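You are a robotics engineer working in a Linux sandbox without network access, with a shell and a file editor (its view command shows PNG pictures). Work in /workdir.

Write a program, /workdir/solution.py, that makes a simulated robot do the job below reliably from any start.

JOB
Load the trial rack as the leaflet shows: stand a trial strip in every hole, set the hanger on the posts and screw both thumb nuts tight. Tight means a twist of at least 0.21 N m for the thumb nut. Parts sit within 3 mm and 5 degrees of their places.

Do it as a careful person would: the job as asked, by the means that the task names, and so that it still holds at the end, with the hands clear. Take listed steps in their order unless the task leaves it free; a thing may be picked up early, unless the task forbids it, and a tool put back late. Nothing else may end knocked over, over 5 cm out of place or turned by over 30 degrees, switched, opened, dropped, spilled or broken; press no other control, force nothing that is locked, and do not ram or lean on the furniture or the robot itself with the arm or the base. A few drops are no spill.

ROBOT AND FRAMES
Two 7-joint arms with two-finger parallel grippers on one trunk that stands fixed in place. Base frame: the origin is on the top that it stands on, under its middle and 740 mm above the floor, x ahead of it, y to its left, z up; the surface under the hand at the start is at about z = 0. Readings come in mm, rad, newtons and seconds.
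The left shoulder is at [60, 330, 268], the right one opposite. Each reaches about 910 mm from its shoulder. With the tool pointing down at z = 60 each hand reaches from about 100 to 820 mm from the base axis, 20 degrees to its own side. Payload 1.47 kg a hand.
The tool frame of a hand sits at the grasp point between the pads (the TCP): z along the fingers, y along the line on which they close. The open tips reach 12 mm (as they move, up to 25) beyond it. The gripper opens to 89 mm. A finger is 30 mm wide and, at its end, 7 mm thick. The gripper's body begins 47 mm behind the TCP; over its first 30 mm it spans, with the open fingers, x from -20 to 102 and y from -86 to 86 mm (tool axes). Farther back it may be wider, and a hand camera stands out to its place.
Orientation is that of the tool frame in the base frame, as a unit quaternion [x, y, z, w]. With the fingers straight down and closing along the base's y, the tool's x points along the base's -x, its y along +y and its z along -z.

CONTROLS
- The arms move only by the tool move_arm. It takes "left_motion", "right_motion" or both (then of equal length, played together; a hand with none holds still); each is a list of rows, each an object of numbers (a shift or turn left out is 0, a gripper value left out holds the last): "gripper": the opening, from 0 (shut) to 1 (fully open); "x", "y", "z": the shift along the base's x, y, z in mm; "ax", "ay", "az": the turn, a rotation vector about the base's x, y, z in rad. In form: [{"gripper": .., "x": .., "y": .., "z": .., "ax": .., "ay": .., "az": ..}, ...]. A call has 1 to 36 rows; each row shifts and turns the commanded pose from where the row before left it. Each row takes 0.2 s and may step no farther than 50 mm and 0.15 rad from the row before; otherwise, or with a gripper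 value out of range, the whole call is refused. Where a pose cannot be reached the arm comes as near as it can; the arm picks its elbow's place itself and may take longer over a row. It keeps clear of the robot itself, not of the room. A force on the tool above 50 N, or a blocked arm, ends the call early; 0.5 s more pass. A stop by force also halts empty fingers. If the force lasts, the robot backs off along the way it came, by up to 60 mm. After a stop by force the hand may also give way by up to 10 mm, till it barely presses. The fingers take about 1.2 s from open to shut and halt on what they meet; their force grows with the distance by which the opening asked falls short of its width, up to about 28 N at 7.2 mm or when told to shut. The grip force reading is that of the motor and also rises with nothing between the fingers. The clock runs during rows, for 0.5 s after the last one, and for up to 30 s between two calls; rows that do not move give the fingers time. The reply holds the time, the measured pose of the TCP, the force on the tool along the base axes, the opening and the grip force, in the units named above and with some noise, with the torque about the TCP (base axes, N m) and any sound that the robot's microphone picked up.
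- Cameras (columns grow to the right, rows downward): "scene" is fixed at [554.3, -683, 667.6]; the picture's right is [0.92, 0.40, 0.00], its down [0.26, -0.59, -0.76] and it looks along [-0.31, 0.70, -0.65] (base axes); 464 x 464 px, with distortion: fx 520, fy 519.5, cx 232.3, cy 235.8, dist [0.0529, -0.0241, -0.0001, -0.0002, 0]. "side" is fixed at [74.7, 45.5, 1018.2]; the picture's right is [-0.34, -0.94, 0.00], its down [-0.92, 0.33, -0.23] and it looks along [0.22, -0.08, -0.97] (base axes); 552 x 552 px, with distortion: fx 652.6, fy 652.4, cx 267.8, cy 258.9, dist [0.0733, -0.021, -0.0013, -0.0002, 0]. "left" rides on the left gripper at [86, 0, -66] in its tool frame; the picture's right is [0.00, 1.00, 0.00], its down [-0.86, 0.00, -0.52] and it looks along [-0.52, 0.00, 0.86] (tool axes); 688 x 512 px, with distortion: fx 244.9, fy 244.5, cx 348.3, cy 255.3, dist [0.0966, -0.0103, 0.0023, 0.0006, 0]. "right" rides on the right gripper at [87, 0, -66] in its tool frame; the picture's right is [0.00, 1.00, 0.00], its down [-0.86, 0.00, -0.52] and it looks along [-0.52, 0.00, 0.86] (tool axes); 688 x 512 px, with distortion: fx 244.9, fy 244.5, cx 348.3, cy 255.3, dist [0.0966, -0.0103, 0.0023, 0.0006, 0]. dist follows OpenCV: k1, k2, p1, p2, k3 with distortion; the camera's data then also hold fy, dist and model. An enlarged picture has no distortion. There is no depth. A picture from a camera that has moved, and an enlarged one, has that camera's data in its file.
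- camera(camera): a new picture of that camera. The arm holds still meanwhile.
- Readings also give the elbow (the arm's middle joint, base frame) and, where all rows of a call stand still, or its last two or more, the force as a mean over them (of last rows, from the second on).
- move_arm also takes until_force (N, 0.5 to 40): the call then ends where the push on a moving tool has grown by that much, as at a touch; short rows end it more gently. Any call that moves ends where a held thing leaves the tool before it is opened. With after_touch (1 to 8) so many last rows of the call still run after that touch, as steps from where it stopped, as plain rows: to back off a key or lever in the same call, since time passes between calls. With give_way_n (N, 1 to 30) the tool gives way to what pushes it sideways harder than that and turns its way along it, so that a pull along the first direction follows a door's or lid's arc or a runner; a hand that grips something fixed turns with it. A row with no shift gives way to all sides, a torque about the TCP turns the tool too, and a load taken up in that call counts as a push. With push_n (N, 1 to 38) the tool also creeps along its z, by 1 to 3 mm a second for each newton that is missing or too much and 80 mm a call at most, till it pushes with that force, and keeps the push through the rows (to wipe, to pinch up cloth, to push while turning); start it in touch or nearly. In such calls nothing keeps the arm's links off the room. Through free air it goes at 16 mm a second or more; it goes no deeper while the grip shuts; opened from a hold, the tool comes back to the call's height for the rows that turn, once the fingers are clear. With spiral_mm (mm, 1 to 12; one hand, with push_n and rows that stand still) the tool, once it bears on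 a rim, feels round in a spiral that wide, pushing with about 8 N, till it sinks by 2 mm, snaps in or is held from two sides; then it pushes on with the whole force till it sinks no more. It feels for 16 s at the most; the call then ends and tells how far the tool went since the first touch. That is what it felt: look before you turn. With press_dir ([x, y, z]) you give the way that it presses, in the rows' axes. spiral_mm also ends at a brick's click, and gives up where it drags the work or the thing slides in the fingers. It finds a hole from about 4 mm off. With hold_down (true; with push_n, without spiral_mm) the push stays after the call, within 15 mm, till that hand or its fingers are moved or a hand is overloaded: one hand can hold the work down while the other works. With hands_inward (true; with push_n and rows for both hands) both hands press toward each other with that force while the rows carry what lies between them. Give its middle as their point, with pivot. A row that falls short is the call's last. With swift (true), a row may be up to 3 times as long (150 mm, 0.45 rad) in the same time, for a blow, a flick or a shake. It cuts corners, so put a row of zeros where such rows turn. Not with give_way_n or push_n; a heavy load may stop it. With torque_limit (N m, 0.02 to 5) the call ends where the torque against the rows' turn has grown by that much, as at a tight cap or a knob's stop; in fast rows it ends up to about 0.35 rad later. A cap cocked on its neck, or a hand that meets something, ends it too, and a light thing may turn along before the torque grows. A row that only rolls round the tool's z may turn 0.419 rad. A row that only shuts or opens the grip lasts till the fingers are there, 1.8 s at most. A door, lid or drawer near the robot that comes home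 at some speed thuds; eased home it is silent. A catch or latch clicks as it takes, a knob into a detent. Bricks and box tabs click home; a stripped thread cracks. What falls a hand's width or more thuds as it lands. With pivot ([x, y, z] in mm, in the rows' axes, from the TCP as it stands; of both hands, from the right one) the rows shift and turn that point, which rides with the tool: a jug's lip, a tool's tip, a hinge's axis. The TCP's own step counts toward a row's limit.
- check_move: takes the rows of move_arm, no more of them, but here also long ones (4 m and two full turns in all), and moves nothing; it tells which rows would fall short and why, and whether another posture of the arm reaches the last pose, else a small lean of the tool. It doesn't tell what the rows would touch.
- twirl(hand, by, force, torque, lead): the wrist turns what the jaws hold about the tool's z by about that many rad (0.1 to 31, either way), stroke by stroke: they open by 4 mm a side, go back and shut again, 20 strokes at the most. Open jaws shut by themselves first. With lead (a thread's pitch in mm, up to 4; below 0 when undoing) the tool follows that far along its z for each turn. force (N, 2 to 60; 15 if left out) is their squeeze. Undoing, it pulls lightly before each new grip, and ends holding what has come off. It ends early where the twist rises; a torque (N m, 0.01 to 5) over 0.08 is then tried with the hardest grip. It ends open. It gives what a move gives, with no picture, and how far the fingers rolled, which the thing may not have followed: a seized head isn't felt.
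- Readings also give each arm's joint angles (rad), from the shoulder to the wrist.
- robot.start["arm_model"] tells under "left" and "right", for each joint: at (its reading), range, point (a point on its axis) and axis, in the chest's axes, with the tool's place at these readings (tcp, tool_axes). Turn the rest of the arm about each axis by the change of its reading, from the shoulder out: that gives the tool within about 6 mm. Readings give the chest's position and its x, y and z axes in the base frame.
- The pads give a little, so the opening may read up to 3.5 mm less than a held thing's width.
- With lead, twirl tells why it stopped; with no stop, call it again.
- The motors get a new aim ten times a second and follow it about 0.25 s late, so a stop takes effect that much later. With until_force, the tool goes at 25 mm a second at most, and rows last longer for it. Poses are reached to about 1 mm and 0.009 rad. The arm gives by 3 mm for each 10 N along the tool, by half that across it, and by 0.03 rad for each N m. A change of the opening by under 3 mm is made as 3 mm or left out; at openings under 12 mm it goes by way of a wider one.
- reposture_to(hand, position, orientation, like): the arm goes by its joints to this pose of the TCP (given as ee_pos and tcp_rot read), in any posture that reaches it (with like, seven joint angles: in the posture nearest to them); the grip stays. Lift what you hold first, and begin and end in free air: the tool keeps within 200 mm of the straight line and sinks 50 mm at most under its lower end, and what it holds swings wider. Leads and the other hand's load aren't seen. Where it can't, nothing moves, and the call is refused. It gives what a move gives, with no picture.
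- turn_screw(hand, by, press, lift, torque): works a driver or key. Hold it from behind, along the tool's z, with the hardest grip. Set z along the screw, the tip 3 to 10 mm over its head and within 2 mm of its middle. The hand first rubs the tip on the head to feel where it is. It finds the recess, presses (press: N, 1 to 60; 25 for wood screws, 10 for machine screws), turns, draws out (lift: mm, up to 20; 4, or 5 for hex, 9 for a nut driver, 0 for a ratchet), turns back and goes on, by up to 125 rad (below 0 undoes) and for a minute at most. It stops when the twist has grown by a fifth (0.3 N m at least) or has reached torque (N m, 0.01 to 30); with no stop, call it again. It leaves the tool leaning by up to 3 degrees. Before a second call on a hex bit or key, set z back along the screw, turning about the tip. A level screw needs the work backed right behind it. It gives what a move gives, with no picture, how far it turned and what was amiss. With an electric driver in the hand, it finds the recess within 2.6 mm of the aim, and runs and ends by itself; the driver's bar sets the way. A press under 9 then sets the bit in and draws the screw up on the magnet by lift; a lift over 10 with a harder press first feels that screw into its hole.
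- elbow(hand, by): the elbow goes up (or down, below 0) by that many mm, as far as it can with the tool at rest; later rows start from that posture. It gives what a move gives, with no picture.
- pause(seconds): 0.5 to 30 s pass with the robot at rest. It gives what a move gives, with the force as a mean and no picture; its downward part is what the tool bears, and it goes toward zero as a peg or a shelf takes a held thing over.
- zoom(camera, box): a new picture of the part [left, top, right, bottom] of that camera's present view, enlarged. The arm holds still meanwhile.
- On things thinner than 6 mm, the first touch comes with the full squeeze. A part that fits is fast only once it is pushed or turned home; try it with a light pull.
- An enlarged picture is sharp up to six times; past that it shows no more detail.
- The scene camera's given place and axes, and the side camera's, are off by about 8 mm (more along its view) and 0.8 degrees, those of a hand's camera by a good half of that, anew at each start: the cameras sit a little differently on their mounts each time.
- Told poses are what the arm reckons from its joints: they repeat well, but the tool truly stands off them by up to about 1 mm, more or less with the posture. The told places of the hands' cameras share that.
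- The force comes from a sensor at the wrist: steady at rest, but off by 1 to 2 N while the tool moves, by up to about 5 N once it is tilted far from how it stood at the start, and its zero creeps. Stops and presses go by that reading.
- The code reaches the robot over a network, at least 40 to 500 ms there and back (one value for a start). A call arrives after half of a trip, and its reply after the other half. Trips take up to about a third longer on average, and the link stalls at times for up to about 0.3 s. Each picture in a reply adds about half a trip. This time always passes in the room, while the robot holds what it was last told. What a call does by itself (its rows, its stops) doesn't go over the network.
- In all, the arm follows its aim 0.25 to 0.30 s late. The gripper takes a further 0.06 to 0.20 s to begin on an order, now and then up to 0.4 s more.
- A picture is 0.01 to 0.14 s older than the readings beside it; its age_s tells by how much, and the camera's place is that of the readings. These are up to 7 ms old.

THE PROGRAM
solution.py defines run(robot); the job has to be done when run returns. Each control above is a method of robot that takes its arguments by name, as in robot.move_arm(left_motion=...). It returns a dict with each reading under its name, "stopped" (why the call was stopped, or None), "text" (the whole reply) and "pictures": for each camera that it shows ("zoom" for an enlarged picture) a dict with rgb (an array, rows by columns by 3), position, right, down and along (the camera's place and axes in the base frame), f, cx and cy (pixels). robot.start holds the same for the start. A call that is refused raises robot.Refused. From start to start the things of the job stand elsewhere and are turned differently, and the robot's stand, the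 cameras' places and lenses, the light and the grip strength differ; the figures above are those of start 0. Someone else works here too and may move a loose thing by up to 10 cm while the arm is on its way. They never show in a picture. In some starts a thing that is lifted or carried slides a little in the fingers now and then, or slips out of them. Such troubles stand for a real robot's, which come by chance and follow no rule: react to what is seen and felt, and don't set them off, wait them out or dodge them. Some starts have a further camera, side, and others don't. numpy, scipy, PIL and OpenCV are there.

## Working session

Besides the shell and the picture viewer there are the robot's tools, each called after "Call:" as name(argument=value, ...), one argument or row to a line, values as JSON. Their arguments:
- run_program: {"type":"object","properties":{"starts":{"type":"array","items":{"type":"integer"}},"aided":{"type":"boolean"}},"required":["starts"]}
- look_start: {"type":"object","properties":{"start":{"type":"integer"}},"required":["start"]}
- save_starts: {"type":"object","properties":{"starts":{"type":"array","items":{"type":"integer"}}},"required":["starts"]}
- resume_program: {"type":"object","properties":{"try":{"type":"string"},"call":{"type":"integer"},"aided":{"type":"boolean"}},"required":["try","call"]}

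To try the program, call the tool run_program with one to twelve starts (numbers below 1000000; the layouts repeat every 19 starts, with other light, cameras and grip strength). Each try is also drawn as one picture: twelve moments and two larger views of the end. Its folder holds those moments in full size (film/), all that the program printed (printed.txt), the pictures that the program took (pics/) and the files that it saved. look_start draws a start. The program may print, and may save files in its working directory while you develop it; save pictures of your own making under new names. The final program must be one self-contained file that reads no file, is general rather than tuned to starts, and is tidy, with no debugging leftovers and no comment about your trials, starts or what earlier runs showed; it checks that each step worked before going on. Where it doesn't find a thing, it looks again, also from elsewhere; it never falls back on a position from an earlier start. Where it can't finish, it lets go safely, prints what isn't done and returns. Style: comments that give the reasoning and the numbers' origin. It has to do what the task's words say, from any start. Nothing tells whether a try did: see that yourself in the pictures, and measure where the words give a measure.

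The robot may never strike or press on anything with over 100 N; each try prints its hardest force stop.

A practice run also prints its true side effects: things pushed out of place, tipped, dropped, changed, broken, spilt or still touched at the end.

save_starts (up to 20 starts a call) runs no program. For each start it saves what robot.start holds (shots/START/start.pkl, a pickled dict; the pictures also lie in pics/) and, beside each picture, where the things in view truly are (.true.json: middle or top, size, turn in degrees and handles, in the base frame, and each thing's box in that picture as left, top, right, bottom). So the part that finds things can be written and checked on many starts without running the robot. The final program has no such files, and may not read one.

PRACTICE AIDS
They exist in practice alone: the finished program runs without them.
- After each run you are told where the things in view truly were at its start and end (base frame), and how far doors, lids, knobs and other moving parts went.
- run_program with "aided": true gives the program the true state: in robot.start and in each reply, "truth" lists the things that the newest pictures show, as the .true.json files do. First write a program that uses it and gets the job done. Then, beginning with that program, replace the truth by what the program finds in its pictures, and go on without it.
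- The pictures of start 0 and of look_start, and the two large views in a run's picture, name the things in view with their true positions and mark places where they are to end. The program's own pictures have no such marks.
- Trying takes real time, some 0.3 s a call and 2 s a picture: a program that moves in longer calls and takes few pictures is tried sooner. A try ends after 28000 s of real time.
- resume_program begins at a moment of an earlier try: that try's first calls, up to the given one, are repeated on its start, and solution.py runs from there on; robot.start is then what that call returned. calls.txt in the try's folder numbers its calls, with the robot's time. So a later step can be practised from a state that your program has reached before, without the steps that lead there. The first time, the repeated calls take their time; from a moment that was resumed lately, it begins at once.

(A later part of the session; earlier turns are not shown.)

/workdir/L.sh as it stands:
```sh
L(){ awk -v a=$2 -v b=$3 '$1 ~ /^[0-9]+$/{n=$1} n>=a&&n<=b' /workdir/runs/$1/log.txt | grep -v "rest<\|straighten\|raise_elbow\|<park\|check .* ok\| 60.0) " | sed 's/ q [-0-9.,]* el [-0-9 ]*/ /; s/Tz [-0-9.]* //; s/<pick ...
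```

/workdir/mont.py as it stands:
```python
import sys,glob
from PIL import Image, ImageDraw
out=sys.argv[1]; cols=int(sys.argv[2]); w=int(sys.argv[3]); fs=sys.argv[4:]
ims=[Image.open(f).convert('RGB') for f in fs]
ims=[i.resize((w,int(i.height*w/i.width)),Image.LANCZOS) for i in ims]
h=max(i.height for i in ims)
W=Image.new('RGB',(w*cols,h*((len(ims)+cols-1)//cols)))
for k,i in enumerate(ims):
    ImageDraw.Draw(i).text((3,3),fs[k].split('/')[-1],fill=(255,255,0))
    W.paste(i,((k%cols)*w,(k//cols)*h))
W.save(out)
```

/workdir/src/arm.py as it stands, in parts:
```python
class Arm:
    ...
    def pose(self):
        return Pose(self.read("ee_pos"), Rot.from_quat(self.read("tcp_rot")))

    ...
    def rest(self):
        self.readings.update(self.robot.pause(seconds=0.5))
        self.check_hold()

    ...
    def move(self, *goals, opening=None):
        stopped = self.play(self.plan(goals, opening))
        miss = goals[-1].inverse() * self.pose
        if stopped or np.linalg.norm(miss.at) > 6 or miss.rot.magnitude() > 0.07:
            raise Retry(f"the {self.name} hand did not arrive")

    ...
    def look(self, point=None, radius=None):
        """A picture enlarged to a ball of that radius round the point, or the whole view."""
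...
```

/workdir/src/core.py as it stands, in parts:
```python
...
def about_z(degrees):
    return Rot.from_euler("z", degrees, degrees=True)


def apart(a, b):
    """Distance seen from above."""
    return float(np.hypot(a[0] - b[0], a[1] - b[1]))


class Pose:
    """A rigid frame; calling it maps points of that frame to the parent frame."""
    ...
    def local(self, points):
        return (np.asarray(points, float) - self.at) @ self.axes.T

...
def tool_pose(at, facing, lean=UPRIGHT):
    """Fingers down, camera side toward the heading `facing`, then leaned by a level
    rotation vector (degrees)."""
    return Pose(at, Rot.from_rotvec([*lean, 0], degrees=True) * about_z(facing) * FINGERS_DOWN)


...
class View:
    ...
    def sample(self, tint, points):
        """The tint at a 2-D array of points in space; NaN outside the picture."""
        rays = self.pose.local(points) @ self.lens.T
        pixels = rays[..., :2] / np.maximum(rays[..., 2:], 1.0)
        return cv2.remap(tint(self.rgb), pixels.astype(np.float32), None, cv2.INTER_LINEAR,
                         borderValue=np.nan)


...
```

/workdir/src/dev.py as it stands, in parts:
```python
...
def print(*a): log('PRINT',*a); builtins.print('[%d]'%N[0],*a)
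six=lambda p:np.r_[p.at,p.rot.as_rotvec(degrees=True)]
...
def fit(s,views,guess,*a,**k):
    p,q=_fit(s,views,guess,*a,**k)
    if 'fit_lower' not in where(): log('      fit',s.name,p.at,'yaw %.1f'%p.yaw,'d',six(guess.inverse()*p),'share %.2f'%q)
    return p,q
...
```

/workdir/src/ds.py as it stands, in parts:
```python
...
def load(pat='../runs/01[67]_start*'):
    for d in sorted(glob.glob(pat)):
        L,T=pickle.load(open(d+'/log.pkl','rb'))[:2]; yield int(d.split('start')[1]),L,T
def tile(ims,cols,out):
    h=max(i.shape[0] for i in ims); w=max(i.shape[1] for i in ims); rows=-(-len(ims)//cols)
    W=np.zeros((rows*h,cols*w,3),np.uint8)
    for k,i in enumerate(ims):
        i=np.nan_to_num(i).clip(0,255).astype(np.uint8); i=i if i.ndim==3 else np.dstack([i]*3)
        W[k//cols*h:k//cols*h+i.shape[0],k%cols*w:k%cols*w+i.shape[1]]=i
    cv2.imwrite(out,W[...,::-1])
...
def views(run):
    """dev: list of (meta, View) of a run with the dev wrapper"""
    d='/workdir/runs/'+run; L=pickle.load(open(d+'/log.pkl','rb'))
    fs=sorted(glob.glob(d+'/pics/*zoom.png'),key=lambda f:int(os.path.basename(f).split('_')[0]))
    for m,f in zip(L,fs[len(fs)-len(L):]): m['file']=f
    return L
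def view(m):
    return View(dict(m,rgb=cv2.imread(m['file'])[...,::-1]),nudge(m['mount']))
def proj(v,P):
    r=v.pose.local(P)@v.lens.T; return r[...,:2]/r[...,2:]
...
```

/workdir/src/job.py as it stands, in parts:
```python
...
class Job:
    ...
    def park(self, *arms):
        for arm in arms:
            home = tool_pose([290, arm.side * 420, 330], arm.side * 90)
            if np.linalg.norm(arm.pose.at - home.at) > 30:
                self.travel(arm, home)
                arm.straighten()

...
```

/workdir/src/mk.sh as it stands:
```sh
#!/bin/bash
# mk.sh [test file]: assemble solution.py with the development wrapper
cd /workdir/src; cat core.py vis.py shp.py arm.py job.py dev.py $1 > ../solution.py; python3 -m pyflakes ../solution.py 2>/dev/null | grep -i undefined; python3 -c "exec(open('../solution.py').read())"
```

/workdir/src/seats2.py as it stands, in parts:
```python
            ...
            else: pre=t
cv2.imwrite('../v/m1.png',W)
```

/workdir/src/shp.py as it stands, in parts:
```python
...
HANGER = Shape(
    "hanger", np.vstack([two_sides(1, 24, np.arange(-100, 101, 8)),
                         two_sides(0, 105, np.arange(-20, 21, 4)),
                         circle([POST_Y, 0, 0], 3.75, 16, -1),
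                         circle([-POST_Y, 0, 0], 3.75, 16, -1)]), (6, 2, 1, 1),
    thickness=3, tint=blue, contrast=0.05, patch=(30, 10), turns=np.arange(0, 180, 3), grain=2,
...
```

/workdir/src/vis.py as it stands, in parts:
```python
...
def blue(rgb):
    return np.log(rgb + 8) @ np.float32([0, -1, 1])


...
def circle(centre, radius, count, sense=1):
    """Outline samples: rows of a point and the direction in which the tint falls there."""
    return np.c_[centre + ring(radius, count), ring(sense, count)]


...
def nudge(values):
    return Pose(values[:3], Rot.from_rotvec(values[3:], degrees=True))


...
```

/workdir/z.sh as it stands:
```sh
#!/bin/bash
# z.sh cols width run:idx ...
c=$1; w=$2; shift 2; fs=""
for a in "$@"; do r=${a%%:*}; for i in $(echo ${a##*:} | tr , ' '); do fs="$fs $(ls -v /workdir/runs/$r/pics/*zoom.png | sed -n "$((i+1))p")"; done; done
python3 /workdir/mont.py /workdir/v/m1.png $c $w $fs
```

```bash
cd /workdir/src; . ../L.sh; for a in "99 757 850" "130 676 735" "131 651 720"; do set -- $a; echo == $1; L 027_start$1 $2 $3 170 | grep -v "T trial" | grep "T thumb\|PRINT\|TOUCH\|STOP\|ZOOM.*\(near\|look$\|sight\)\| grip\|fit nut" | grep -v "fit nut.* 1[23][0-9]\.[0-9]*\]"; done; L 027_start130 917 930 170 | grep -v "T trial"
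```

```text
== 99
758 1387 R grip [ 92.1 -154.8 27.5] 39.9 [-6.4 7.5] F -0.3 0.8 2.6 op 25.9 
759 1391 R move<travel<sight<seat<start_nut [314.4 -65.6 293.7] -23.0 [3.7 8. ] F -0.4 -0.4 -0.3 op 0.0 STOP stopped in row 16 (right hand): the held thing left the tool;
PRINT Trying again: the part slipped out of the right hand.
 T thumb nut (403.0, -150.0, 7.0) 51.0 0
 fit nut [355.98 -66.82 125.1 ] yaw 0.0 d [ 0.1 -5.15 -12.9 0. 0. 0. ] share 0.31
771 ZOOM 88 right look<find_near
795 ZOOM 93 right look<find_near
 fit nut [ 403.42 -150.1 15.42] yaw 0.0 d [-0.58 -0.1 1.42 0. 0. 0. ] share 1.00
799 ZOOM 94 right look
 fit nut [ 403.62 -149.84 14.48] yaw 0.0 d [ 0.2 0.25 -0.95 0. 0. -0. ] share 0.85
801 1464 R feel<reach_in [ 403.5 -149.5 36.6] -120.0 [-0.1 -0.1] F -0.5 0.3 0.8 op 43.8 TOUCH
PRINT Trying again: the hand met something on its way to a part.
812 ZOOM 96 right look<find_near
 fit nut [ 403.79 -150.21 15.79] yaw -0.0 d [ 0.37 -0.11 0.37 0. 0. -0. ] share 1.00
816 ZOOM 97 right look
 fit nut [ 403.63 -150.26 14.37] yaw -0.0 d [-0.16 -0.05 -1.43 0. 0. 0. ] share 0.94
818 1504 R feel<reach_in [ 403.9 -150.5 36.8] -20.2 [ 0.1 -0.1] F -0.8 -0.5 1.3 op 44.1 TOUCH
PRINT Trying again: the hand met something on its way to a part.
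829 ZOOM 99 right look<find_near
 fit nut [ 403.83 -149.76 15.54] yaw 0.0 d [ 0.03 -1.56 -0.26 0. 0. 0. ] share 1.00
833 ZOOM 100 right look
 fit nut [ 403.49 -149.81 14.58] yaw 0.0 d [-0.34 -0.04 -0.96 0. 0. 0. ] share 1.00
835 1544 R feel<reach_in [ 403.8 -149.9 36.8] 59.7 [-0.2 -0.1] F -1.0 -0.3 1.4 op 43.8 TOUCH
PRINT Trying again: the hand met something on its way to a part.
846 ZOOM 102 right look<find_near
 fit nut [ 403.58 -150.35 15.99] yaw -0.0 d [-1.25 0.41 0.45 0. 0. -0. ] share 1.00
850 ZOOM 103 right look
 fit nut [ 403.65 -149.85 14.33] yaw -0.0 d [ 0.07 0.51 -1.66 0. 0. 0. ] share 1.00
== 130
677 1148 R grip [ 377.2 -178.4 26.6] -0.3 [ 0.5 -0.1] F -0.6 0.6 0.2 op 27.6 
678 1151 R move<travel<sight<seat<start_nut [ 330.3 -108.5 294.2] 39.0 [-0.3 -0.1] F -0.4 0.5 -0.3 op 0.0 STOP stopped in row 13 (right hand): the held thing left the too
PRINT Trying again: the part slipped out of the right hand.
 T thumb nut (317.0, -221.0, 10.0) -39.0 27
 fit nut [255.53 -22.03 124.9 ] yaw 0.0 d [ 1.37 5.48 -13.1 0. 0. 0. ] share 0.23
690 ZOOM 82 right look<find_near
 fit nut [ 320.45 -219.18 19.99] yaw -0.0 d [ 1.66 0.85 4.78 0. 0. -0. ] share 0.71
PRINT Trying again: the nut is not where it was seen.
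701 ZOOM 84 right look<find_near
 fit nut [ 319.18 -219.9 16.43] yaw -0.0 d [-2.27 0.28 -3.56 0. 0. -0. ] share 0.62
707 ZOOM 85 right look<find_near
 fit nut [ 67.62 -217.94 13.43] yaw 0.0 d [-1.38 -1.94 -0.57 0. 0. 0. ] share 1.00
711 ZOOM 86 right look
 fit nut [ 68.61 -217.3 14.36] yaw 0.0 d [0.99 0.64 0.92 0. 0. 0. ] share 0.98
713 1222 R feel<reach_in [ 71.7 -212.8 27.8] 59.9 [-21.7 12.5] F -0.1 0.2 1.4 op 44.0 TOUCH
714 1224 R grip [ 71.8 -210.9 29.1] 60.3 [-21.2 12.3] F 1.0 0.8 5.3 op 26.8 
717 ZOOM 87 right look<sight<seat<start_nut
 T thumb nut (253.0, -41.0, 157.0) 109.0 1
 fit nut [253.38 -38.56 165.13] yaw 26.2 d [1.54 1.81 0.67 0. 0. 0. ] share 0.83
721 1235 R sink<seat<start_nut [254.2 -22.2 159.1] 86.2 [-24.9 1.7] F -0.6 0.3 1.1 op 26.0 TOUCH
726 ZOOM 88 right look<sight<seat<start_nut
 T thumb nut (253.0, -42.0, 158.0) 109.0 1
 fit nut [253.86 -38.2 166.69] yaw 26.2 d [0.65 1.09 0.1 0. 0. 0. ] share 0.73
730 1246 R sink<seat<start_nut [253.8 -23.1 159. ] 86.0 [-24.9 1.3] F -0.4 0.5 0.5 op 26.0 TOUCH
735 ZOOM 89 right look<sight<seat<start_nut
 T thumb nut (253.0, -43.0, 158.0) 109.0 1
 fit nut [253.25 -39.3 166.11] yaw 26.2 d [0.2 0.06 0.01 0. 0. 0. ] share 0.79
== 131
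651 1076 R feel<reach_in [ 69.8 -177.4 26.7] 60.0 [-12.5 7.2] F 0.1 1.1 0.9 op 44.0 TOUCH
652 1078 R grip [ 69.9 -176.8 28.1] 60.0 [-12.5 7.2] F 0.4 0.0 5.5 op 26.0 
653 1081 R move<travel<sight<seat<start_nut [213.9 -2.8 292.3] 75.6 [-14.3 3.6] F 0.1 0.7 -0.3 op 0.0 STOP stopped in row 13 (right hand): the held thing left the tool; t
PRINT Trying again: the part slipped out of the right hand.
 T thumb nut (210.0, 116.0, 9.0) 52.0 19
669 ZOOM 79 right look<find_near
693 ZOOM 84 left look<find_near
699 ZOOM 85 left look<find_near
 fit nut [207.77 111.97 9.6 ] yaw -0.0 d [-1.23 -0.03 -4.4 0. 0. -0. ] share 0.75
703 ZOOM 86 left look
 fit nut [205.58 112.2 9.61] yaw -0.0 d [-2.19 0.22 0.01 0. 0. 0. ] share 0.56
PRINT Trying again: the nut has moved.
714 ZOOM 88 left look<find_near
 fit nut [207.63 112.02 8.86] yaw -0.0 d [-0.14 0.04 -0.74 0. 0. -0. ] share 0.81
718 ZOOM 89 left look
 fit nut [204.91 112.39 8.66] yaw -0.0 d [-2.72 0.38 -0.2 0. 0. -0. ] share 0.54
PRINT Trying again: the nut has moved.
917 1467 R move<seat<start_nut [256.2 -14.5 174.1] 86.0 [-24.8 2. ] F -0.6 0.5 -0.5 op 26.0 
PRINT Trying again: the nut did not go into place.
920 1477 R move<travel<sight<seat<start_nut [ 364. -176.1 311.6] 13.1 [-15. 0.9] F -0.4 -0.2 0.0 op 0.0 STOP stopped in row 14 (right hand): the held thing left the tool;
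PRINT Trying again: the part slipped out of the right hand.
924 1488 R move<travel<find_nut [253.6 -27.8 210.5] 85.9 [-0.1 -0.1] F -0.7 0.4 0.2 op 36.8 
926 ZOOM 105 right look<find_nut
 T thumb nut (499.0, -558.0, 16.0) 130.0 90
 fit nut [255.19 -20.91 131.47] yaw 0.0 d [ 1.03 6.6 -6.53 0. 0. 0. ] share 0.23
930 1500 R move<travel [ 132.3 -104.6 292.8] 60.0 [-21.7 12.4] F -0.4 0.3 0.3 op 44.0 
```

```bash
cd /workdir; ./z.sh 3 520 027_start99:93,103 027_start130:82,87 027_start131:85,86; cp v/m1.png v/m2.png; grep -n "ZOOM.*overviews" runs/027_start130/log.txt | cut -c1-60 | tr '\n' ' '; . ./L.sh;  L 027_start122 566 660 170 | grep "TOUCH\|PRINT\|grip\|fit nut.* 1[0-9]\.\|ZOOM.*near"; L 027_start123 590 640 250 | head -30; python3 -c "
import pickle;s=pickle.load(open('shots/0/start.pkl','rb'));print(s['arm_model']['left']['range'],s['arm_model']['right']['range'])"
```

```text
7:7 ZOOM 0 left look<overviews<find_rack 11:11 ZOOM 1 left look<overviews<find_rack 16:16 ZOOM 2 right look<overviews<find_rack 20:20 ZOOM 3 right look<overviews<find_rack 1419:937 ZOOM 107 left look<overviews<note_leads<nl<next_lea 1423:941 ZOOM 108 left look<overviews<note_leads<nl<next_lea 1428:946 ZOOM 109 right look<overviews<note_leads<nl<next_le 1432:950 ZOOM 110 right look<overviews<note_leads<nl<next_le 1438:955 ZOOM 111 left look<overviews<note_leads<nl<next_lea 1441:958 ZOOM 112 left look<overviews<note_leads<nl<next_lea 1445:962 ZOOM 113 left look<overviews<note_leads<nl<next_lea 1451:968 ZOOM 114 right look<overviews<note_leads<nl<next_le 1454:971 ZOOM 115 right look<overviews<note_leads<nl<next_le 1458:975 ZOOM 116 right look<overviews<note_leads<nl<next_le 1466:982 ZOOM 117 left look<overviews<note_leads<nl<next_lea 1469:985 ZOOM 118 left look<overviews<note_leads<nl<next_lea 1473:989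 ZOOM 119 left look<overviews<note_leads<nl<next_lea 1479:995 ZOOM 120 right look<overviews<note_leads<nl<next_le 1482:998 ZOOM 121 right look<overviews<note_leads<nl<next_le 1486:1002 ZOOM 122 right look<overviews<note_leads<nl<next_l 571 ZOOM 72 left look<find_near
 fit nut [438.04 83.93 14.92] yaw 0.0 d [ 0.04 -0.07 0.92 0. 0. 0. ] share 1.00
 fit nut [438.32 83.69 14.58] yaw 0.0 d [ 0.28 -0.25 -0.34 0. 0. -0. ] share 0.79
577 963 L feel<reach_in [443.2 83.8 40.2] 0.2 [0.1 9.4] F 0.1 -0.5 0.5 op 43.6 TOUCH
PRINT Trying again: the hand met something on its way to a part.
588 ZOOM 75 left look<find_near
 fit nut [437.77 83.87 14.59] yaw 0.0 d [-0.27 -0.06 -0.32 0. 0. 0. ] share 1.00
 fit nut [438.19 83.72 14.5 ] yaw -0.0 d [ 0.42 -0.15 -0.09 0. 0. -0. ] share 0.88
594 1002 L feel<reach_in [448.2 87. 51.8] 19.9 [-5.1 13.8] F 0.3 0.0 0.7 op 43.6 TOUCH
PRINT Trying again: the hand met something on its way to a part.
605 ZOOM 78 left look<find_near
 fit nut [437.87 83.84 14.4 ] yaw -0.0 d [-0.9 -0.03 -0.2 0. 0. -0. ] share 1.00
 fit nut [437.99 83.6 14.52] yaw -0.0 d [ 0.12 -0.23 0.12 0. 0. -0. ] share 0.79
611 1039 L feel<reach_in [450.1 79.5 63. ] -20.1 [ 5.1 13.8] F 0.3 -0.5 0.2 op 43.6 TOUCH
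PRINT Trying again: the hand met something on its way to a part.
622 ZOOM 81 left look<find_near
 fit nut [437.54 83.81 14.29] yaw -0.0 d [-1.34 -0.02 -0.11 0. 0. -0. ] share 1.00
623 1070 L feel<reach_in [481.1 82.7 135.4] -0.1 [ 0.1 19.5] F 0.3 -0.6 0.4 op 43.6 TOUCH
PRINT Trying again: the hand met something on its way to a part.
634 ZOOM 83 left look<find_near
 fit nut [437.61 83.85 14.51] yaw -0.0 d [-1.92 -0.96 0.22 0. 0. -0. ] share 1.00
635 1099 L feel<reach_in [517.9 109.7 195.8] 20.2 [-8.6 23.1] F 0.3 -0.5 0.2 op 43.6 TOUCH
PRINT Trying again: the hand met something on its way to a part.
652 ZOOM 85 left look<find_near
 fit nut [210.17 191.96 14.29] yaw -0.0 d [ 0.17 -0.04 0.29 0. 0. -0. ] share 1.00
 fit nut [210.31 191.45 14.1 ] yaw -0.0 d [ 0.14 -0.5 -0.19 0. 0. -0. ] share 1.00
659 1136 L grip [212.8 193.3 27.5] 40.3 [-6.5 7.6] F 0.2 -1.3 2.1 op 27.2 
590 1159 R sink<seat<stand_strip [345.3 -85.5 157. ] -90.0 [0.1 0.4] F 0.3 0.3 0.0 op 4.4 TOUCH
592 1162 R move<seat<stand_strip [344.6 -86.1 169. ] -90.0 [0.1 0.4] F 0.7 0.3 -0.2 op 4.4 
593 1164 R move<travel<sight<seat<stand_strip [355.1 -76.9 222.8] -90.0 [0.1 0.2] F 0.5 0.2 -0.6 op 4.4 
595 ZOOM 68 right look<sight<seat<stand_strip
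 T trial strip (355.0, -77.0, 171.0) -62.0 90
 fit rack [354.51 -18.82 60. ] yaw 0.1 d [ 0.13 -0.16 0. 0. 0. 0.03] share 0.41
 fit strip [354.69 -77.07 206.12] yaw 161.6 d [-0. 0.27 0. 0. 0. 0. ] share 1.00
596 1167 R move<seat<stand_strip [344.4 -85.4 223. ] -90.0 [0.1 0.2] F 0.6 0.3 -0.3 op 4.4 
597 1170 R sink<seat<stand_strip [344.2 -85. 164.1] -90.0 [0.1 0.2] F 0.5 0.5 -0.1 op 4.4 
599 1173 R settle<seat<stand_strip [344.6 -86.8 162.7] -89.8 [0.9 0.1] F 0.5 0.4 -0.3 op 4.4 
601 1175 R settle<seat<stand_strip [342.8 -87. 161.7] -90.0 [ 1.1 -0.9] F 0.6 0.4 -0.2 op 4.4 
603 1178 R settle<seat<stand_strip [340.2 -86.6 160.9] -90.0 [ 1.1 -2.3] F 0.6 0.3 -0.1 op 4.4 
604 1180 R sink<seat<stand_strip [340.2 -86.8 152.8] -90.0 [ 1.1 -2.3] F 0.4 0.3 -0.3 op 4.4 
605 1186 R sink<seat<stand_strip [340.2 -86.6 112.1] -90.0 [ 1.1 -2.3] F 1.6 1.4 0.0 op 4.4 TOUCH
607 1189 R grip<stand_strip [340.3 -86.6 112.1] -90.0 [ 1.1 -2.3] F 0.6 0.3 -0.1 op 12.8 
608 1190 R move<stand_strip [340.3 -87.3 200.7] -90.0 [ 1.2 -2.3] F 0.3 0.3 0.0 op 12.8 
609 1192 R move<travel<strip_stands [343.6 -85.2 199.4] -90.0 [0.1 0.2] F 0.4 0.4 0.0 op 12.8 
611 ZOOM 69 right look<strip_stands
615 1202 R move<travel [100. -94. 253.5] -72.2 [-9.4 -3.4] F 0.6 0.3 -0.3 op 40.0 
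618 ZOOM 70 right look<find_near
623 1214 R move<travel [ 316.4 -432.4 258.4] -63.0 [0.2 0.3] F 0.7 0.6 -0.1 op 40.0 
625 ZOOM 71 right look<find_near
 fit hanger [ 315.36 -433.45 5.99] yaw 28.5 d [ 0.87 -2.22 2.99 0. 0. 1.54] share 0.22
 fit hanger [ 306.73 -465.49 -34.01] yaw -0.1 d [ -7.53 3.25 -37.01 0. 0. -0.07] share 0.20
629 1221 R move<travel [ 317.9 -469.8 258. ] -90.0 [ 0. -0.] F 0.5 0.5 -0.1 op 40.0 
631 ZOOM 72 right look<find_near
 fit hanger [ 306.77 -458.12 -37.68] yaw 0.2 d [ -9.23 9.88 -40.68 0. 0. 0.16] share 0.16
 fit hanger [ 315.28 -432.65 6.15] yaw 24.3 d [-1.47 -1.49 3.15 0. 0. -2.69] share 0.22
634 1227 L move<travel<overviews<note_leads<nl<next_leads [289.9 419.9 330.6] 89.9 [ 0.1 -0.1] F 0.2 -0.2 0.7 op 88.8 
636 ZOOM 73 left look<overviews<note_leads<nl<next_leads
[[-3.05433, 3.05433], [-2.02458, 2.05949], [-3.05433, 3.05433], [-0.05236, 3.15905], [-3.05433, 3.05433], [-1.65806, 3.10669], [-3.05433, 3.05433]] [[-3.05433, 3.05433], [-2.02458, 2.05949], [-3.05433, 3.05433], [-0.05236, 3.15905], [-3.05433, 3.05433], [-1.65806, 3.10669], [-3.05433, 3.05433]]
```

View /workdir/v/m2.png

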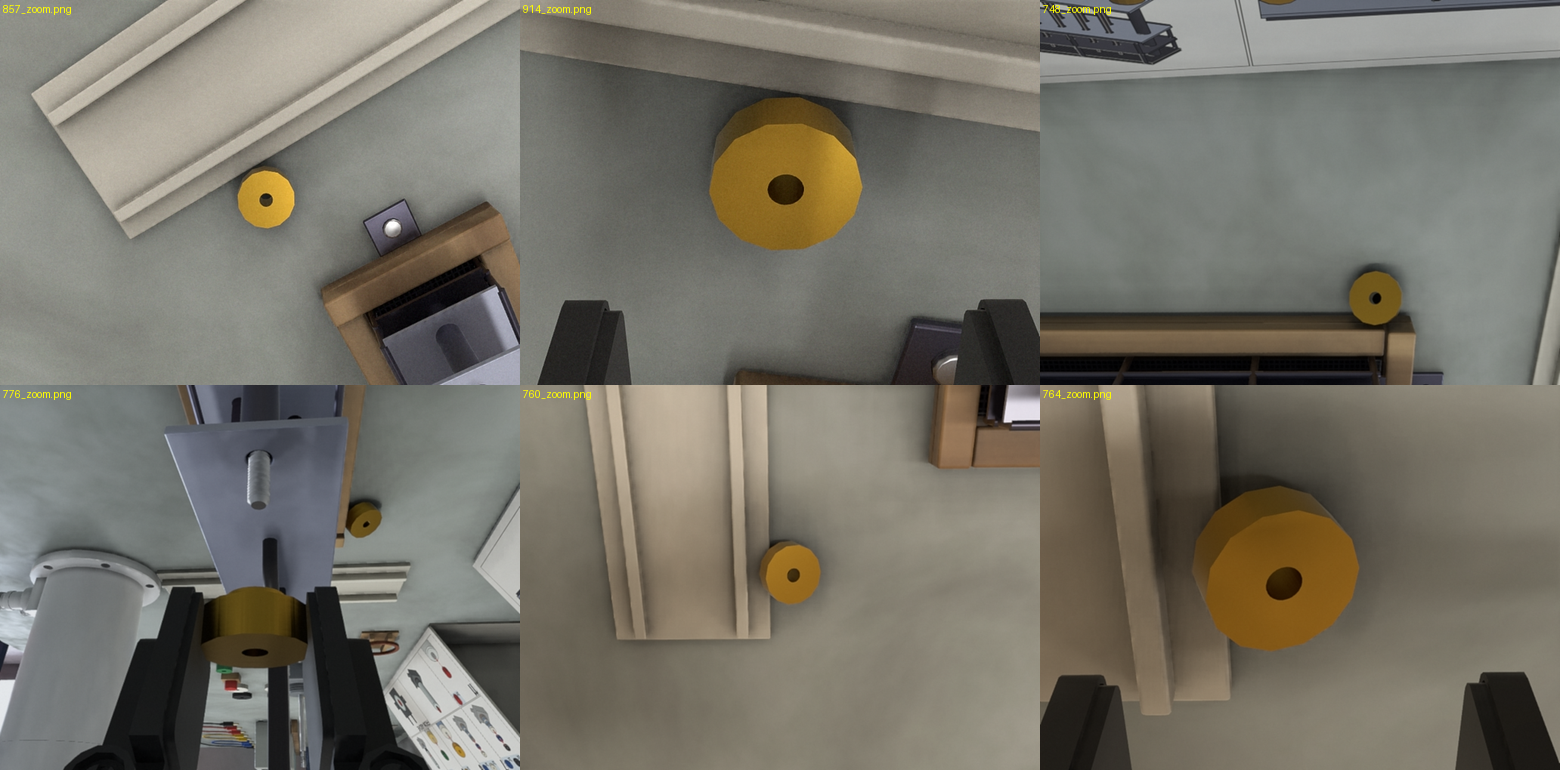

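```bash
cd /workdir/src; cat > c9.py <<'EOF'
from ds import *
sift=cv2.SIFT_create()
def cloud(a,b):
    (ka,da),(kb,db)=[sift.detectAndCompute(v.rgb.mean(2).astype(np.uint8),None) for v in (a,b)]
    m=cv2.BFMatcher(crossCheck=True).match(da,db)
    pa=np.array([ka[x.queryIdx].pt for x in m]); pb=np.array([kb[x.trainIdx].pt for x in m])
    P=[v.lens@np.c_[v.pose.axes,v.pose.local([0,0,0])] for v in (a,b)]
    X=cv2.triangulatePoints(*P,pa.T,pb.T); X=(X[:3]/X[3]).T
    return X[np.linalg.norm(proj(a,X)-pa,axis=1)<2]
out=[]
for d in sorted(glob.glob('../runs/02[57]_start*'),key=lambda d:int(d.split('start')[1])%19):
    L=views(d[8:]); last={m['cam']:m for m in L}; rack=nudge(last['left']['rack'])
    V=[view(dict(m,mount=last[m['cam']]['mount'])) for m in L[:4]]
    X=rack.local(np.vstack([cloud(V[0],V[1]),cloud(V[2],V[3]),cloud(V[1],V[3])]))+[0,0,60]
    X=X[(X[:,2]>25)&(X[:,2]<300)&(X[:,0]>100)&(X[:,0]<500)]
    best=[]
    rng=np.random.default_rng(0)
    if len(X)<4: print(d,'few'); continue
    for _ in range(500):
        S=X[rng.choice(len(X),3,replace=False)]; c=np.linalg.lstsq(np.c_[np.ones(3),S[:,1:]],S[:,0],rcond=None)[0]
        i=np.abs(c[0]+X[:,1:]@c[1:]-X[:,0])<4
        if i.sum()>len(best): best=X[i]
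    c=np.linalg.lstsq(np.c_[np.ones(len(best)),best[:,1:]],best[:,0],rcond=None)[0]
    print(int(d.split('start')[1])%19,d[8:],V[0].rgb.shape,rack.at[:2].round(),len(X),len(best),'foot %.0f yaw %.1f slope %.1f'%(c[0],np.degrees(c[1]),np.degrees(np.arctan2(1,c[2]))),'y',best[:,1].min().round(),best[:,1].max().round(),'z',best[:,2].max().round())
EOF
python3 c9.py; cd ..; ./z.sh 3 600 027_start122:1,3 027_start123:70,3 027_start130:109,114
```

```text
0 027_start95 (510, 688, 3) [356. -19.] 144 127 foot 150 yaw 3.5 slope 59.9 y -114.0 263.0 z 223.0
1 025_start77 (510, 688, 3) [304. -21.] 155 111 foot 120 yaw -0.4 slope 60.2 y -294.0 105.0 z 265.0
2 027_start97 (510, 688, 3) [306. -20.] 86 70 foot 135 yaw 0.6 slope 60.0 y -55.0 287.0 z 235.0
3 027_start98 (510, 688, 3) [356.  29.] 116 93 foot 156 yaw 2.2 slope 60.1 y -165.0 211.0 z 224.0
4 027_start99 (510, 688, 3) [356.  31.] 123 110 foot 179 yaw -3.4 slope 60.0 y -109.0 289.0 z 207.0
5 025_start81 (510, 688, 3) [306. -18.] 102 77 foot 134 yaw 4.3 slope 60.0 y -57.0 190.0 z 248.0
5 027_start119 (510, 688, 3) [306. -20.] 84 72 foot 136 yaw 3.9 slope 60.0 y -184.0 190.0 z 259.0
6 027_start120 (510, 688, 3) [355. -69.] 111 103 foot 160 yaw -1.6 slope 60.0 y -215.0 138.0 z 220.0
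6 025_start82 (510, 688, 3) [356. -72.] 122 103 foot 159 yaw -2.1 slope 60.1 y -420.0 159.0 z 227.0
7 025_start83 (510, 688, 3) [357.  29.] 136 129 foot 177 yaw 0.4 slope 60.7 y -556.0 289.0 z 207.0
8 027_start122 (510, 688, 3) [355.  29.] 106 73 foot 141 yaw 5.7 slope 60.1 y -147.0 234.0 z 224.0
9 027_start123 (510, 688, 3) [353. -19.] 147 120 foot 142 yaw 0.8 slope 60.4 y -185.0 185.0 z 227.0
10 025_start86 (510, 688, 3) [355.  78.] 90 78 foot 175 yaw -2.2 slope 60.0 y -196.0 212.0 z 187.0
10 027_start86 (510, 688, 3) [355.  78.] 105 87 foot 175 yaw -2.4 slope 60.0 y -201.0 214.0 z 194.0
11 027_start125 (510, 688, 3) [303. -21.] 111 82 foot 155 yaw -2.7 slope 60.2 y -548.0 267.0 z 235.0
12 025_start88 (510, 688, 3) [354.  32.] 120 99 foot 153 yaw -3.1 slope 59.7 y -417.0 241.0 z 225.0
13 025_start89 (510, 688, 3) [ 307. -119.] 167 133 foot 134 yaw 1.1 slope 60.2 y -214.0 198.0 z 265.0
14 025_start90 (510, 688, 3) [356.  80.] 120 105 foot 143 yaw 1.7 slope 60.0 y -181.0 175.0 z 224.0
15 025_start91 (510, 688, 3) [306. -69.] 105 84 foot 166 yaw -4.0 slope 60.1 y -119.0 248.0 z 235.0
16 027_start130 (510, 688, 3) [ 254. -122.] 126 106 foot 168 yaw -2.9 slope 60.3 y -182.0 211.0 z 259.0
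16 025_start92 (510, 688, 3) [ 255. -119.] 75 65 foot 166 yaw -2.2 slope 60.1 y -158.0 211.0 z 263.0
17 027_start131 (510, 688, 3) [305. -71.] 92 73 foot 160 yaw -4.9 slope 60.2 y -303.0 100.0 z 252.0
17 025_start93 (510, 688, 3) [303. -69.] 109 98 foot 160 yaw -4.4 slope 60.1 y -262.0 103.0 z 258.0
18 025_start94 (510, 688, 3) [303. -19.] 124 104 foot 184 yaw -0.7 slope 60.1 y -187.0 189.0 z 228.0
```

View /workdir/v/m1.png

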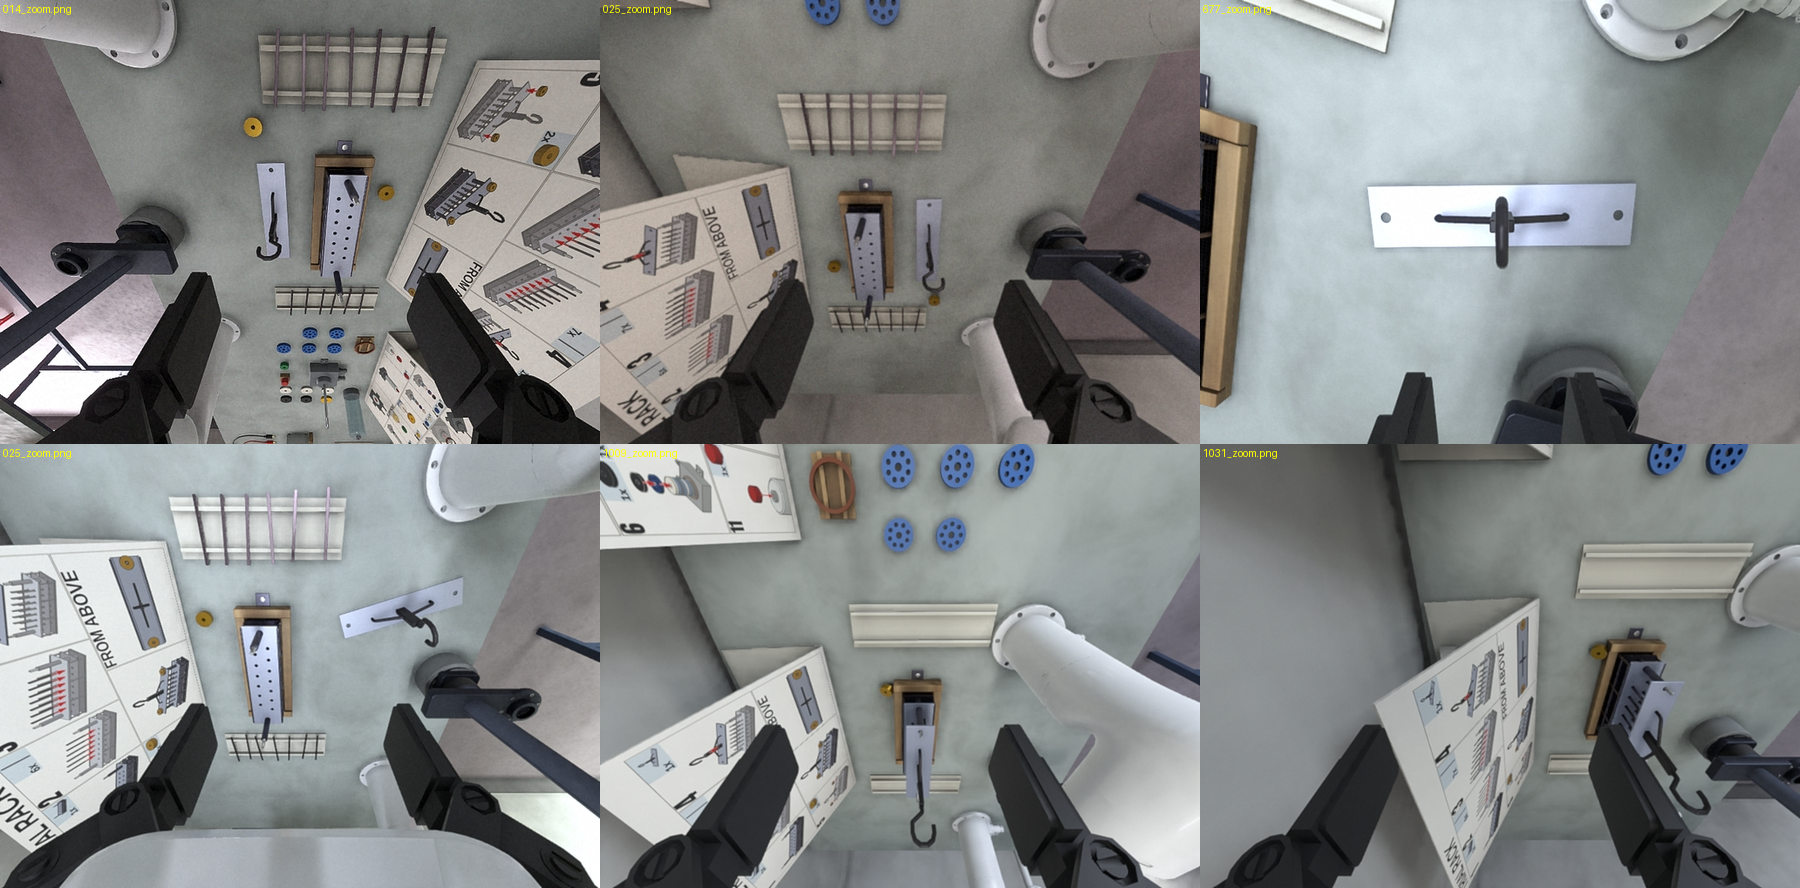

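```bash
cd /workdir/src; ls -t | head -8; grep -n "leads hanger\|ZOOM.*set_hanger" ../runs/027_start123/log.txt | grep -v overviews | cut -c1-150; cat > c10.py <<'EOF'
from ds import *
L=views('027_start123')
H=Pose([113,-135,3],about_z(18))
for i,m in enumerate(L):
    if 'find_near' in m['tag'] and 'hanger' in m['tag'] and apart(m['tool'],H.at)<100:
        v=view(m); p,s=HANGER.fit(v,H,(5,5,10,0,0,3))
        P=np.array(HANGER.probes); P=np.dstack([P,np.zeros(P.shape[:2])])
        b=v.sample(lambda r:cv2.blur(blue(r),(9,9)),p(P)); print(i,p.at,s,(b[:,0]-b[:,1]).round(2)); print(v.sample(lambda r:r,p(P))[:,0].round())
EOF
python3 c10.py
```

```text
c9.py
c8.py
job.py
e.py
job_v2.py
t7.py
seats2.py
seats.py
73:      leads hanger [[114, -136, 3], [316, -433, 3], [318, -470, 3]]
798:618 ZOOM 70 right look<find_near<pick_up<set_hanger
805:625 ZOOM 71 right look<find_near<pick_up<set_hanger
813:631 ZOOM 72 right look<find_near<pick_up<set_hanger
834:      leads hanger [[124, -130, 3], [315, -431, 3], [316, -470, 3]]
841:656 ZOOM 77 right look<find_near<pick_up<set_hanger
848:663 ZOOM 78 right look<find_near<pick_up<set_hanger
856:669 ZOOM 79 right look<find_near<pick_up<set_hanger
884:      leads hanger [[110, -133, 3], [314, -433, 3], [314, -470, 3]]
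892:702 ZOOM 86 right look<find_near<pick_up<set_hanger
899:709 ZOOM 87 right look<find_near<pick_up<set_hanger
907:715 ZOOM 88 right look<find_near<pick_up<set_hanger
936:      leads hanger [[127, -126, 3], [314, -433, 3], [314, -470, 3]]
943:748 ZOOM 95 right look<find_near<pick_up<set_hanger
950:755 ZOOM 96 right look<find_near<pick_up<set_hanger
958:761 ZOOM 97 right look<find_near<pick_up<set_hanger
70 [ 111.53 -134.23   -3.59] 0.7452830188679245 [ 0.12  0.13  0.11  0.13 -0.02 -0.02 -0.02 -0.01]
[[169. 178. 201.]
 [169. 178. 201.]
 [160. 168. 189.]
 [160. 168. 189.]
 [253. 254. 254.]
 [253. 254. 254.]
 [253. 254. 254.]
 [253. 254. 254.]]
77 [ 111.06 -133.49   -3.1 ] 0.7264150943396226 [ 0.11  0.11  0.11  0.11 -0.02 -0.02 -0.02 -0.01]
[[158. 166. 185.]
 [158. 166. 185.]
 [157. 165. 184.]
 [157. 165. 184.]
 [255. 255. 255.]
 [255. 255. 255.]
 [249. 255. 254.]
 [249. 255. 254.]]
86 [ 111.1  -134.21   -4.37] 0.7358490566037735 [ 0.12  0.13  0.11  0.13 -0.   -0.    0.    0.01]
[[161. 170. 192.]
 [161. 170. 192.]
 [147. 156. 175.]
 [147. 156. 175.]
 [238. 251. 255.]
 [238. 251. 255.]
 [234. 247. 254.]
 [234. 247. 254.]]
95 [ 110.88 -133.67   -3.25] 0.7358490566037735 [ 0.12  0.11  0.11  0.11 -0.02 -0.02 -0.02 -0.01]
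[[154. 162. 181.]
 [154. 162. 181.]
 [157. 165. 184.]
 [157. 165. 184.]
 [251. 253. 253.]
 [251. 253. 253.]
 [242. 253. 253.]
 [242. 253. 253.]]
```

```bash
cd /workdir/src; cat > t8.py <<'EOF'
def test(robot):
    job = Job(robot); L,R=job.arms
    print(cv2.__version__, hasattr(cv2,'SIFT_create'))
    job.park(L,R)
    eye=tool_pose([330,-170,330],-90,(59,0))
    R.move(eye)
    for facing,op in ((0,44),(90,44),(90,15),(-90,36)):
        L.move(tool_pose([330,170,270],facing),opening=op); L.rest(); L.rest()
        R.look(L.pose([0,0,-110]),150); PICS[-1]['other']=six(L.pose)
EOF
./mk.sh t8.py
```

```text
(no output)
```

Call:
run_program(
  starts=[99],
  aided=true,
)

```text
start 99: the program ran to its end; ended at 47 s after 25 calls; force stops 0; side effects: none; picture: runs/028_start99/film.png
truly, at the start (base frame, mm): trial strip middle [248.0, 264.0, 14.0], turned -91.0 degrees; trial strip middle [290.0, 260.0, 14.0], turned -95.0 degrees; trial strip middle [316.0, 262.0, 14.0], turned -89.0 degrees; trial strip middle [350.0, 268.0, 14.0], turned -85.0 degrees; trial strip middle [384.0, 267.0, 14.0], turned -87.0 degrees; trial strip middle [418.0, 261.0, 14.0], turned -89.0 degrees; trial strip middle [452.0, 270.0, 14.0], turned -85.0 degrees; trial strip middle [265.0, -208.0, 14.0], turned -93.0 degrees; trial strip middle [299.0, -208.0, 14.0], turned -93.0 degrees; trial strip middle [333.0, -205.0, 14.0], turned -89.0 degrees; trial strip middle [367.0, -203.0, 14.0], turned -95.0 degrees; trial strip middle [410.0, -204.0, 14.0], turned -92.0 degrees; trial strip middle [435.0, -203.0, 14.0], turned -90.0 degrees; rack hanger middle [201.0, -9.0, 66.0], turned -57.0 degrees; thumb nut middle [442.0, 142.0, 7.0], turned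 10.0 degrees; thumb nut middle [90.0, -157.0, 7.0], turned -172.0 degrees
truly, at the end (base frame, mm): trial strip middle [248.0, 264.0, 14.0], turned -91.0 degrees; trial strip middle [290.0, 260.0, 14.0], turned -95.0 degrees; trial strip middle [316.0, 262.0, 14.0], turned -89.0 degrees; trial strip middle [350.0, 268.0, 14.0], turned -85.0 degrees; trial strip middle [384.0, 267.0, 14.0], turned -87.0 degrees; trial strip middle [418.0, 261.0, 14.0], turned -89.0 degrees; trial strip middle [452.0, 270.0, 14.0], turned -85.0 degrees; trial strip middle [265.0, -208.0, 14.0], turned -93.0 degrees; trial strip middle [299.0, -208.0, 14.0], turned -93.0 degrees; trial strip middle [333.0, -205.0, 14.0], turned -89.0 degrees; trial strip middle [367.0, -203.0, 14.0], turned -95.0 degrees; trial strip middle [410.0, -204.0, 14.0], turned -92.0 degrees; trial strip middle [435.0, -203.0, 14.0], turned -90.0 degrees; rack hanger middle [201.0, -9.0, 66.0], turned -57.0 degrees; thumb nut middle [442.0, 142.0, 7.0], turned 10.0 degrees; thumb nut middle [90.0, -157.0, 7.0], turned -172.0 degrees
[0] 4.12.0 True
real 49 s
```

```bash
cd /workdir/src; cat > c11.py <<'EOF'
from ds import *
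ims=[]
for m,ax in zip(views('028_start99'),(0,1,1,1)):
    v=view(m); T=nudge(m['other']); k=2
    u,z=np.meshgrid(np.arange(-110,130,1/k),np.arange(-330,40,1/k))
    P=np.zeros(u.shape+(3,)); P[...,ax]=u; P[...,2]=z
    im=(255*(np.nan_to_num(v.sample(lambda r:r,T(P)))/255)**0.6).astype(np.uint8).copy()
    for a in range(-100,130,20):
        cv2.putText(im,str(a),((a+110)*k-12,10),0,.32,(255,255,0))
        for b in range(-320,40,20):
            cv2.circle(im,((a+110)*k,(b+330)*k),1,(255,0,0) if a and b else (0,255,0),-1)
            if a==-100: cv2.putText(im,str(b),(0,(b+330)*k-3),0,.35,(255,255,0))
    ims.append(im)
tile(ims,4,'../v/m1.png')
EOF
python3 c11.py
```

```text
(no output)
```

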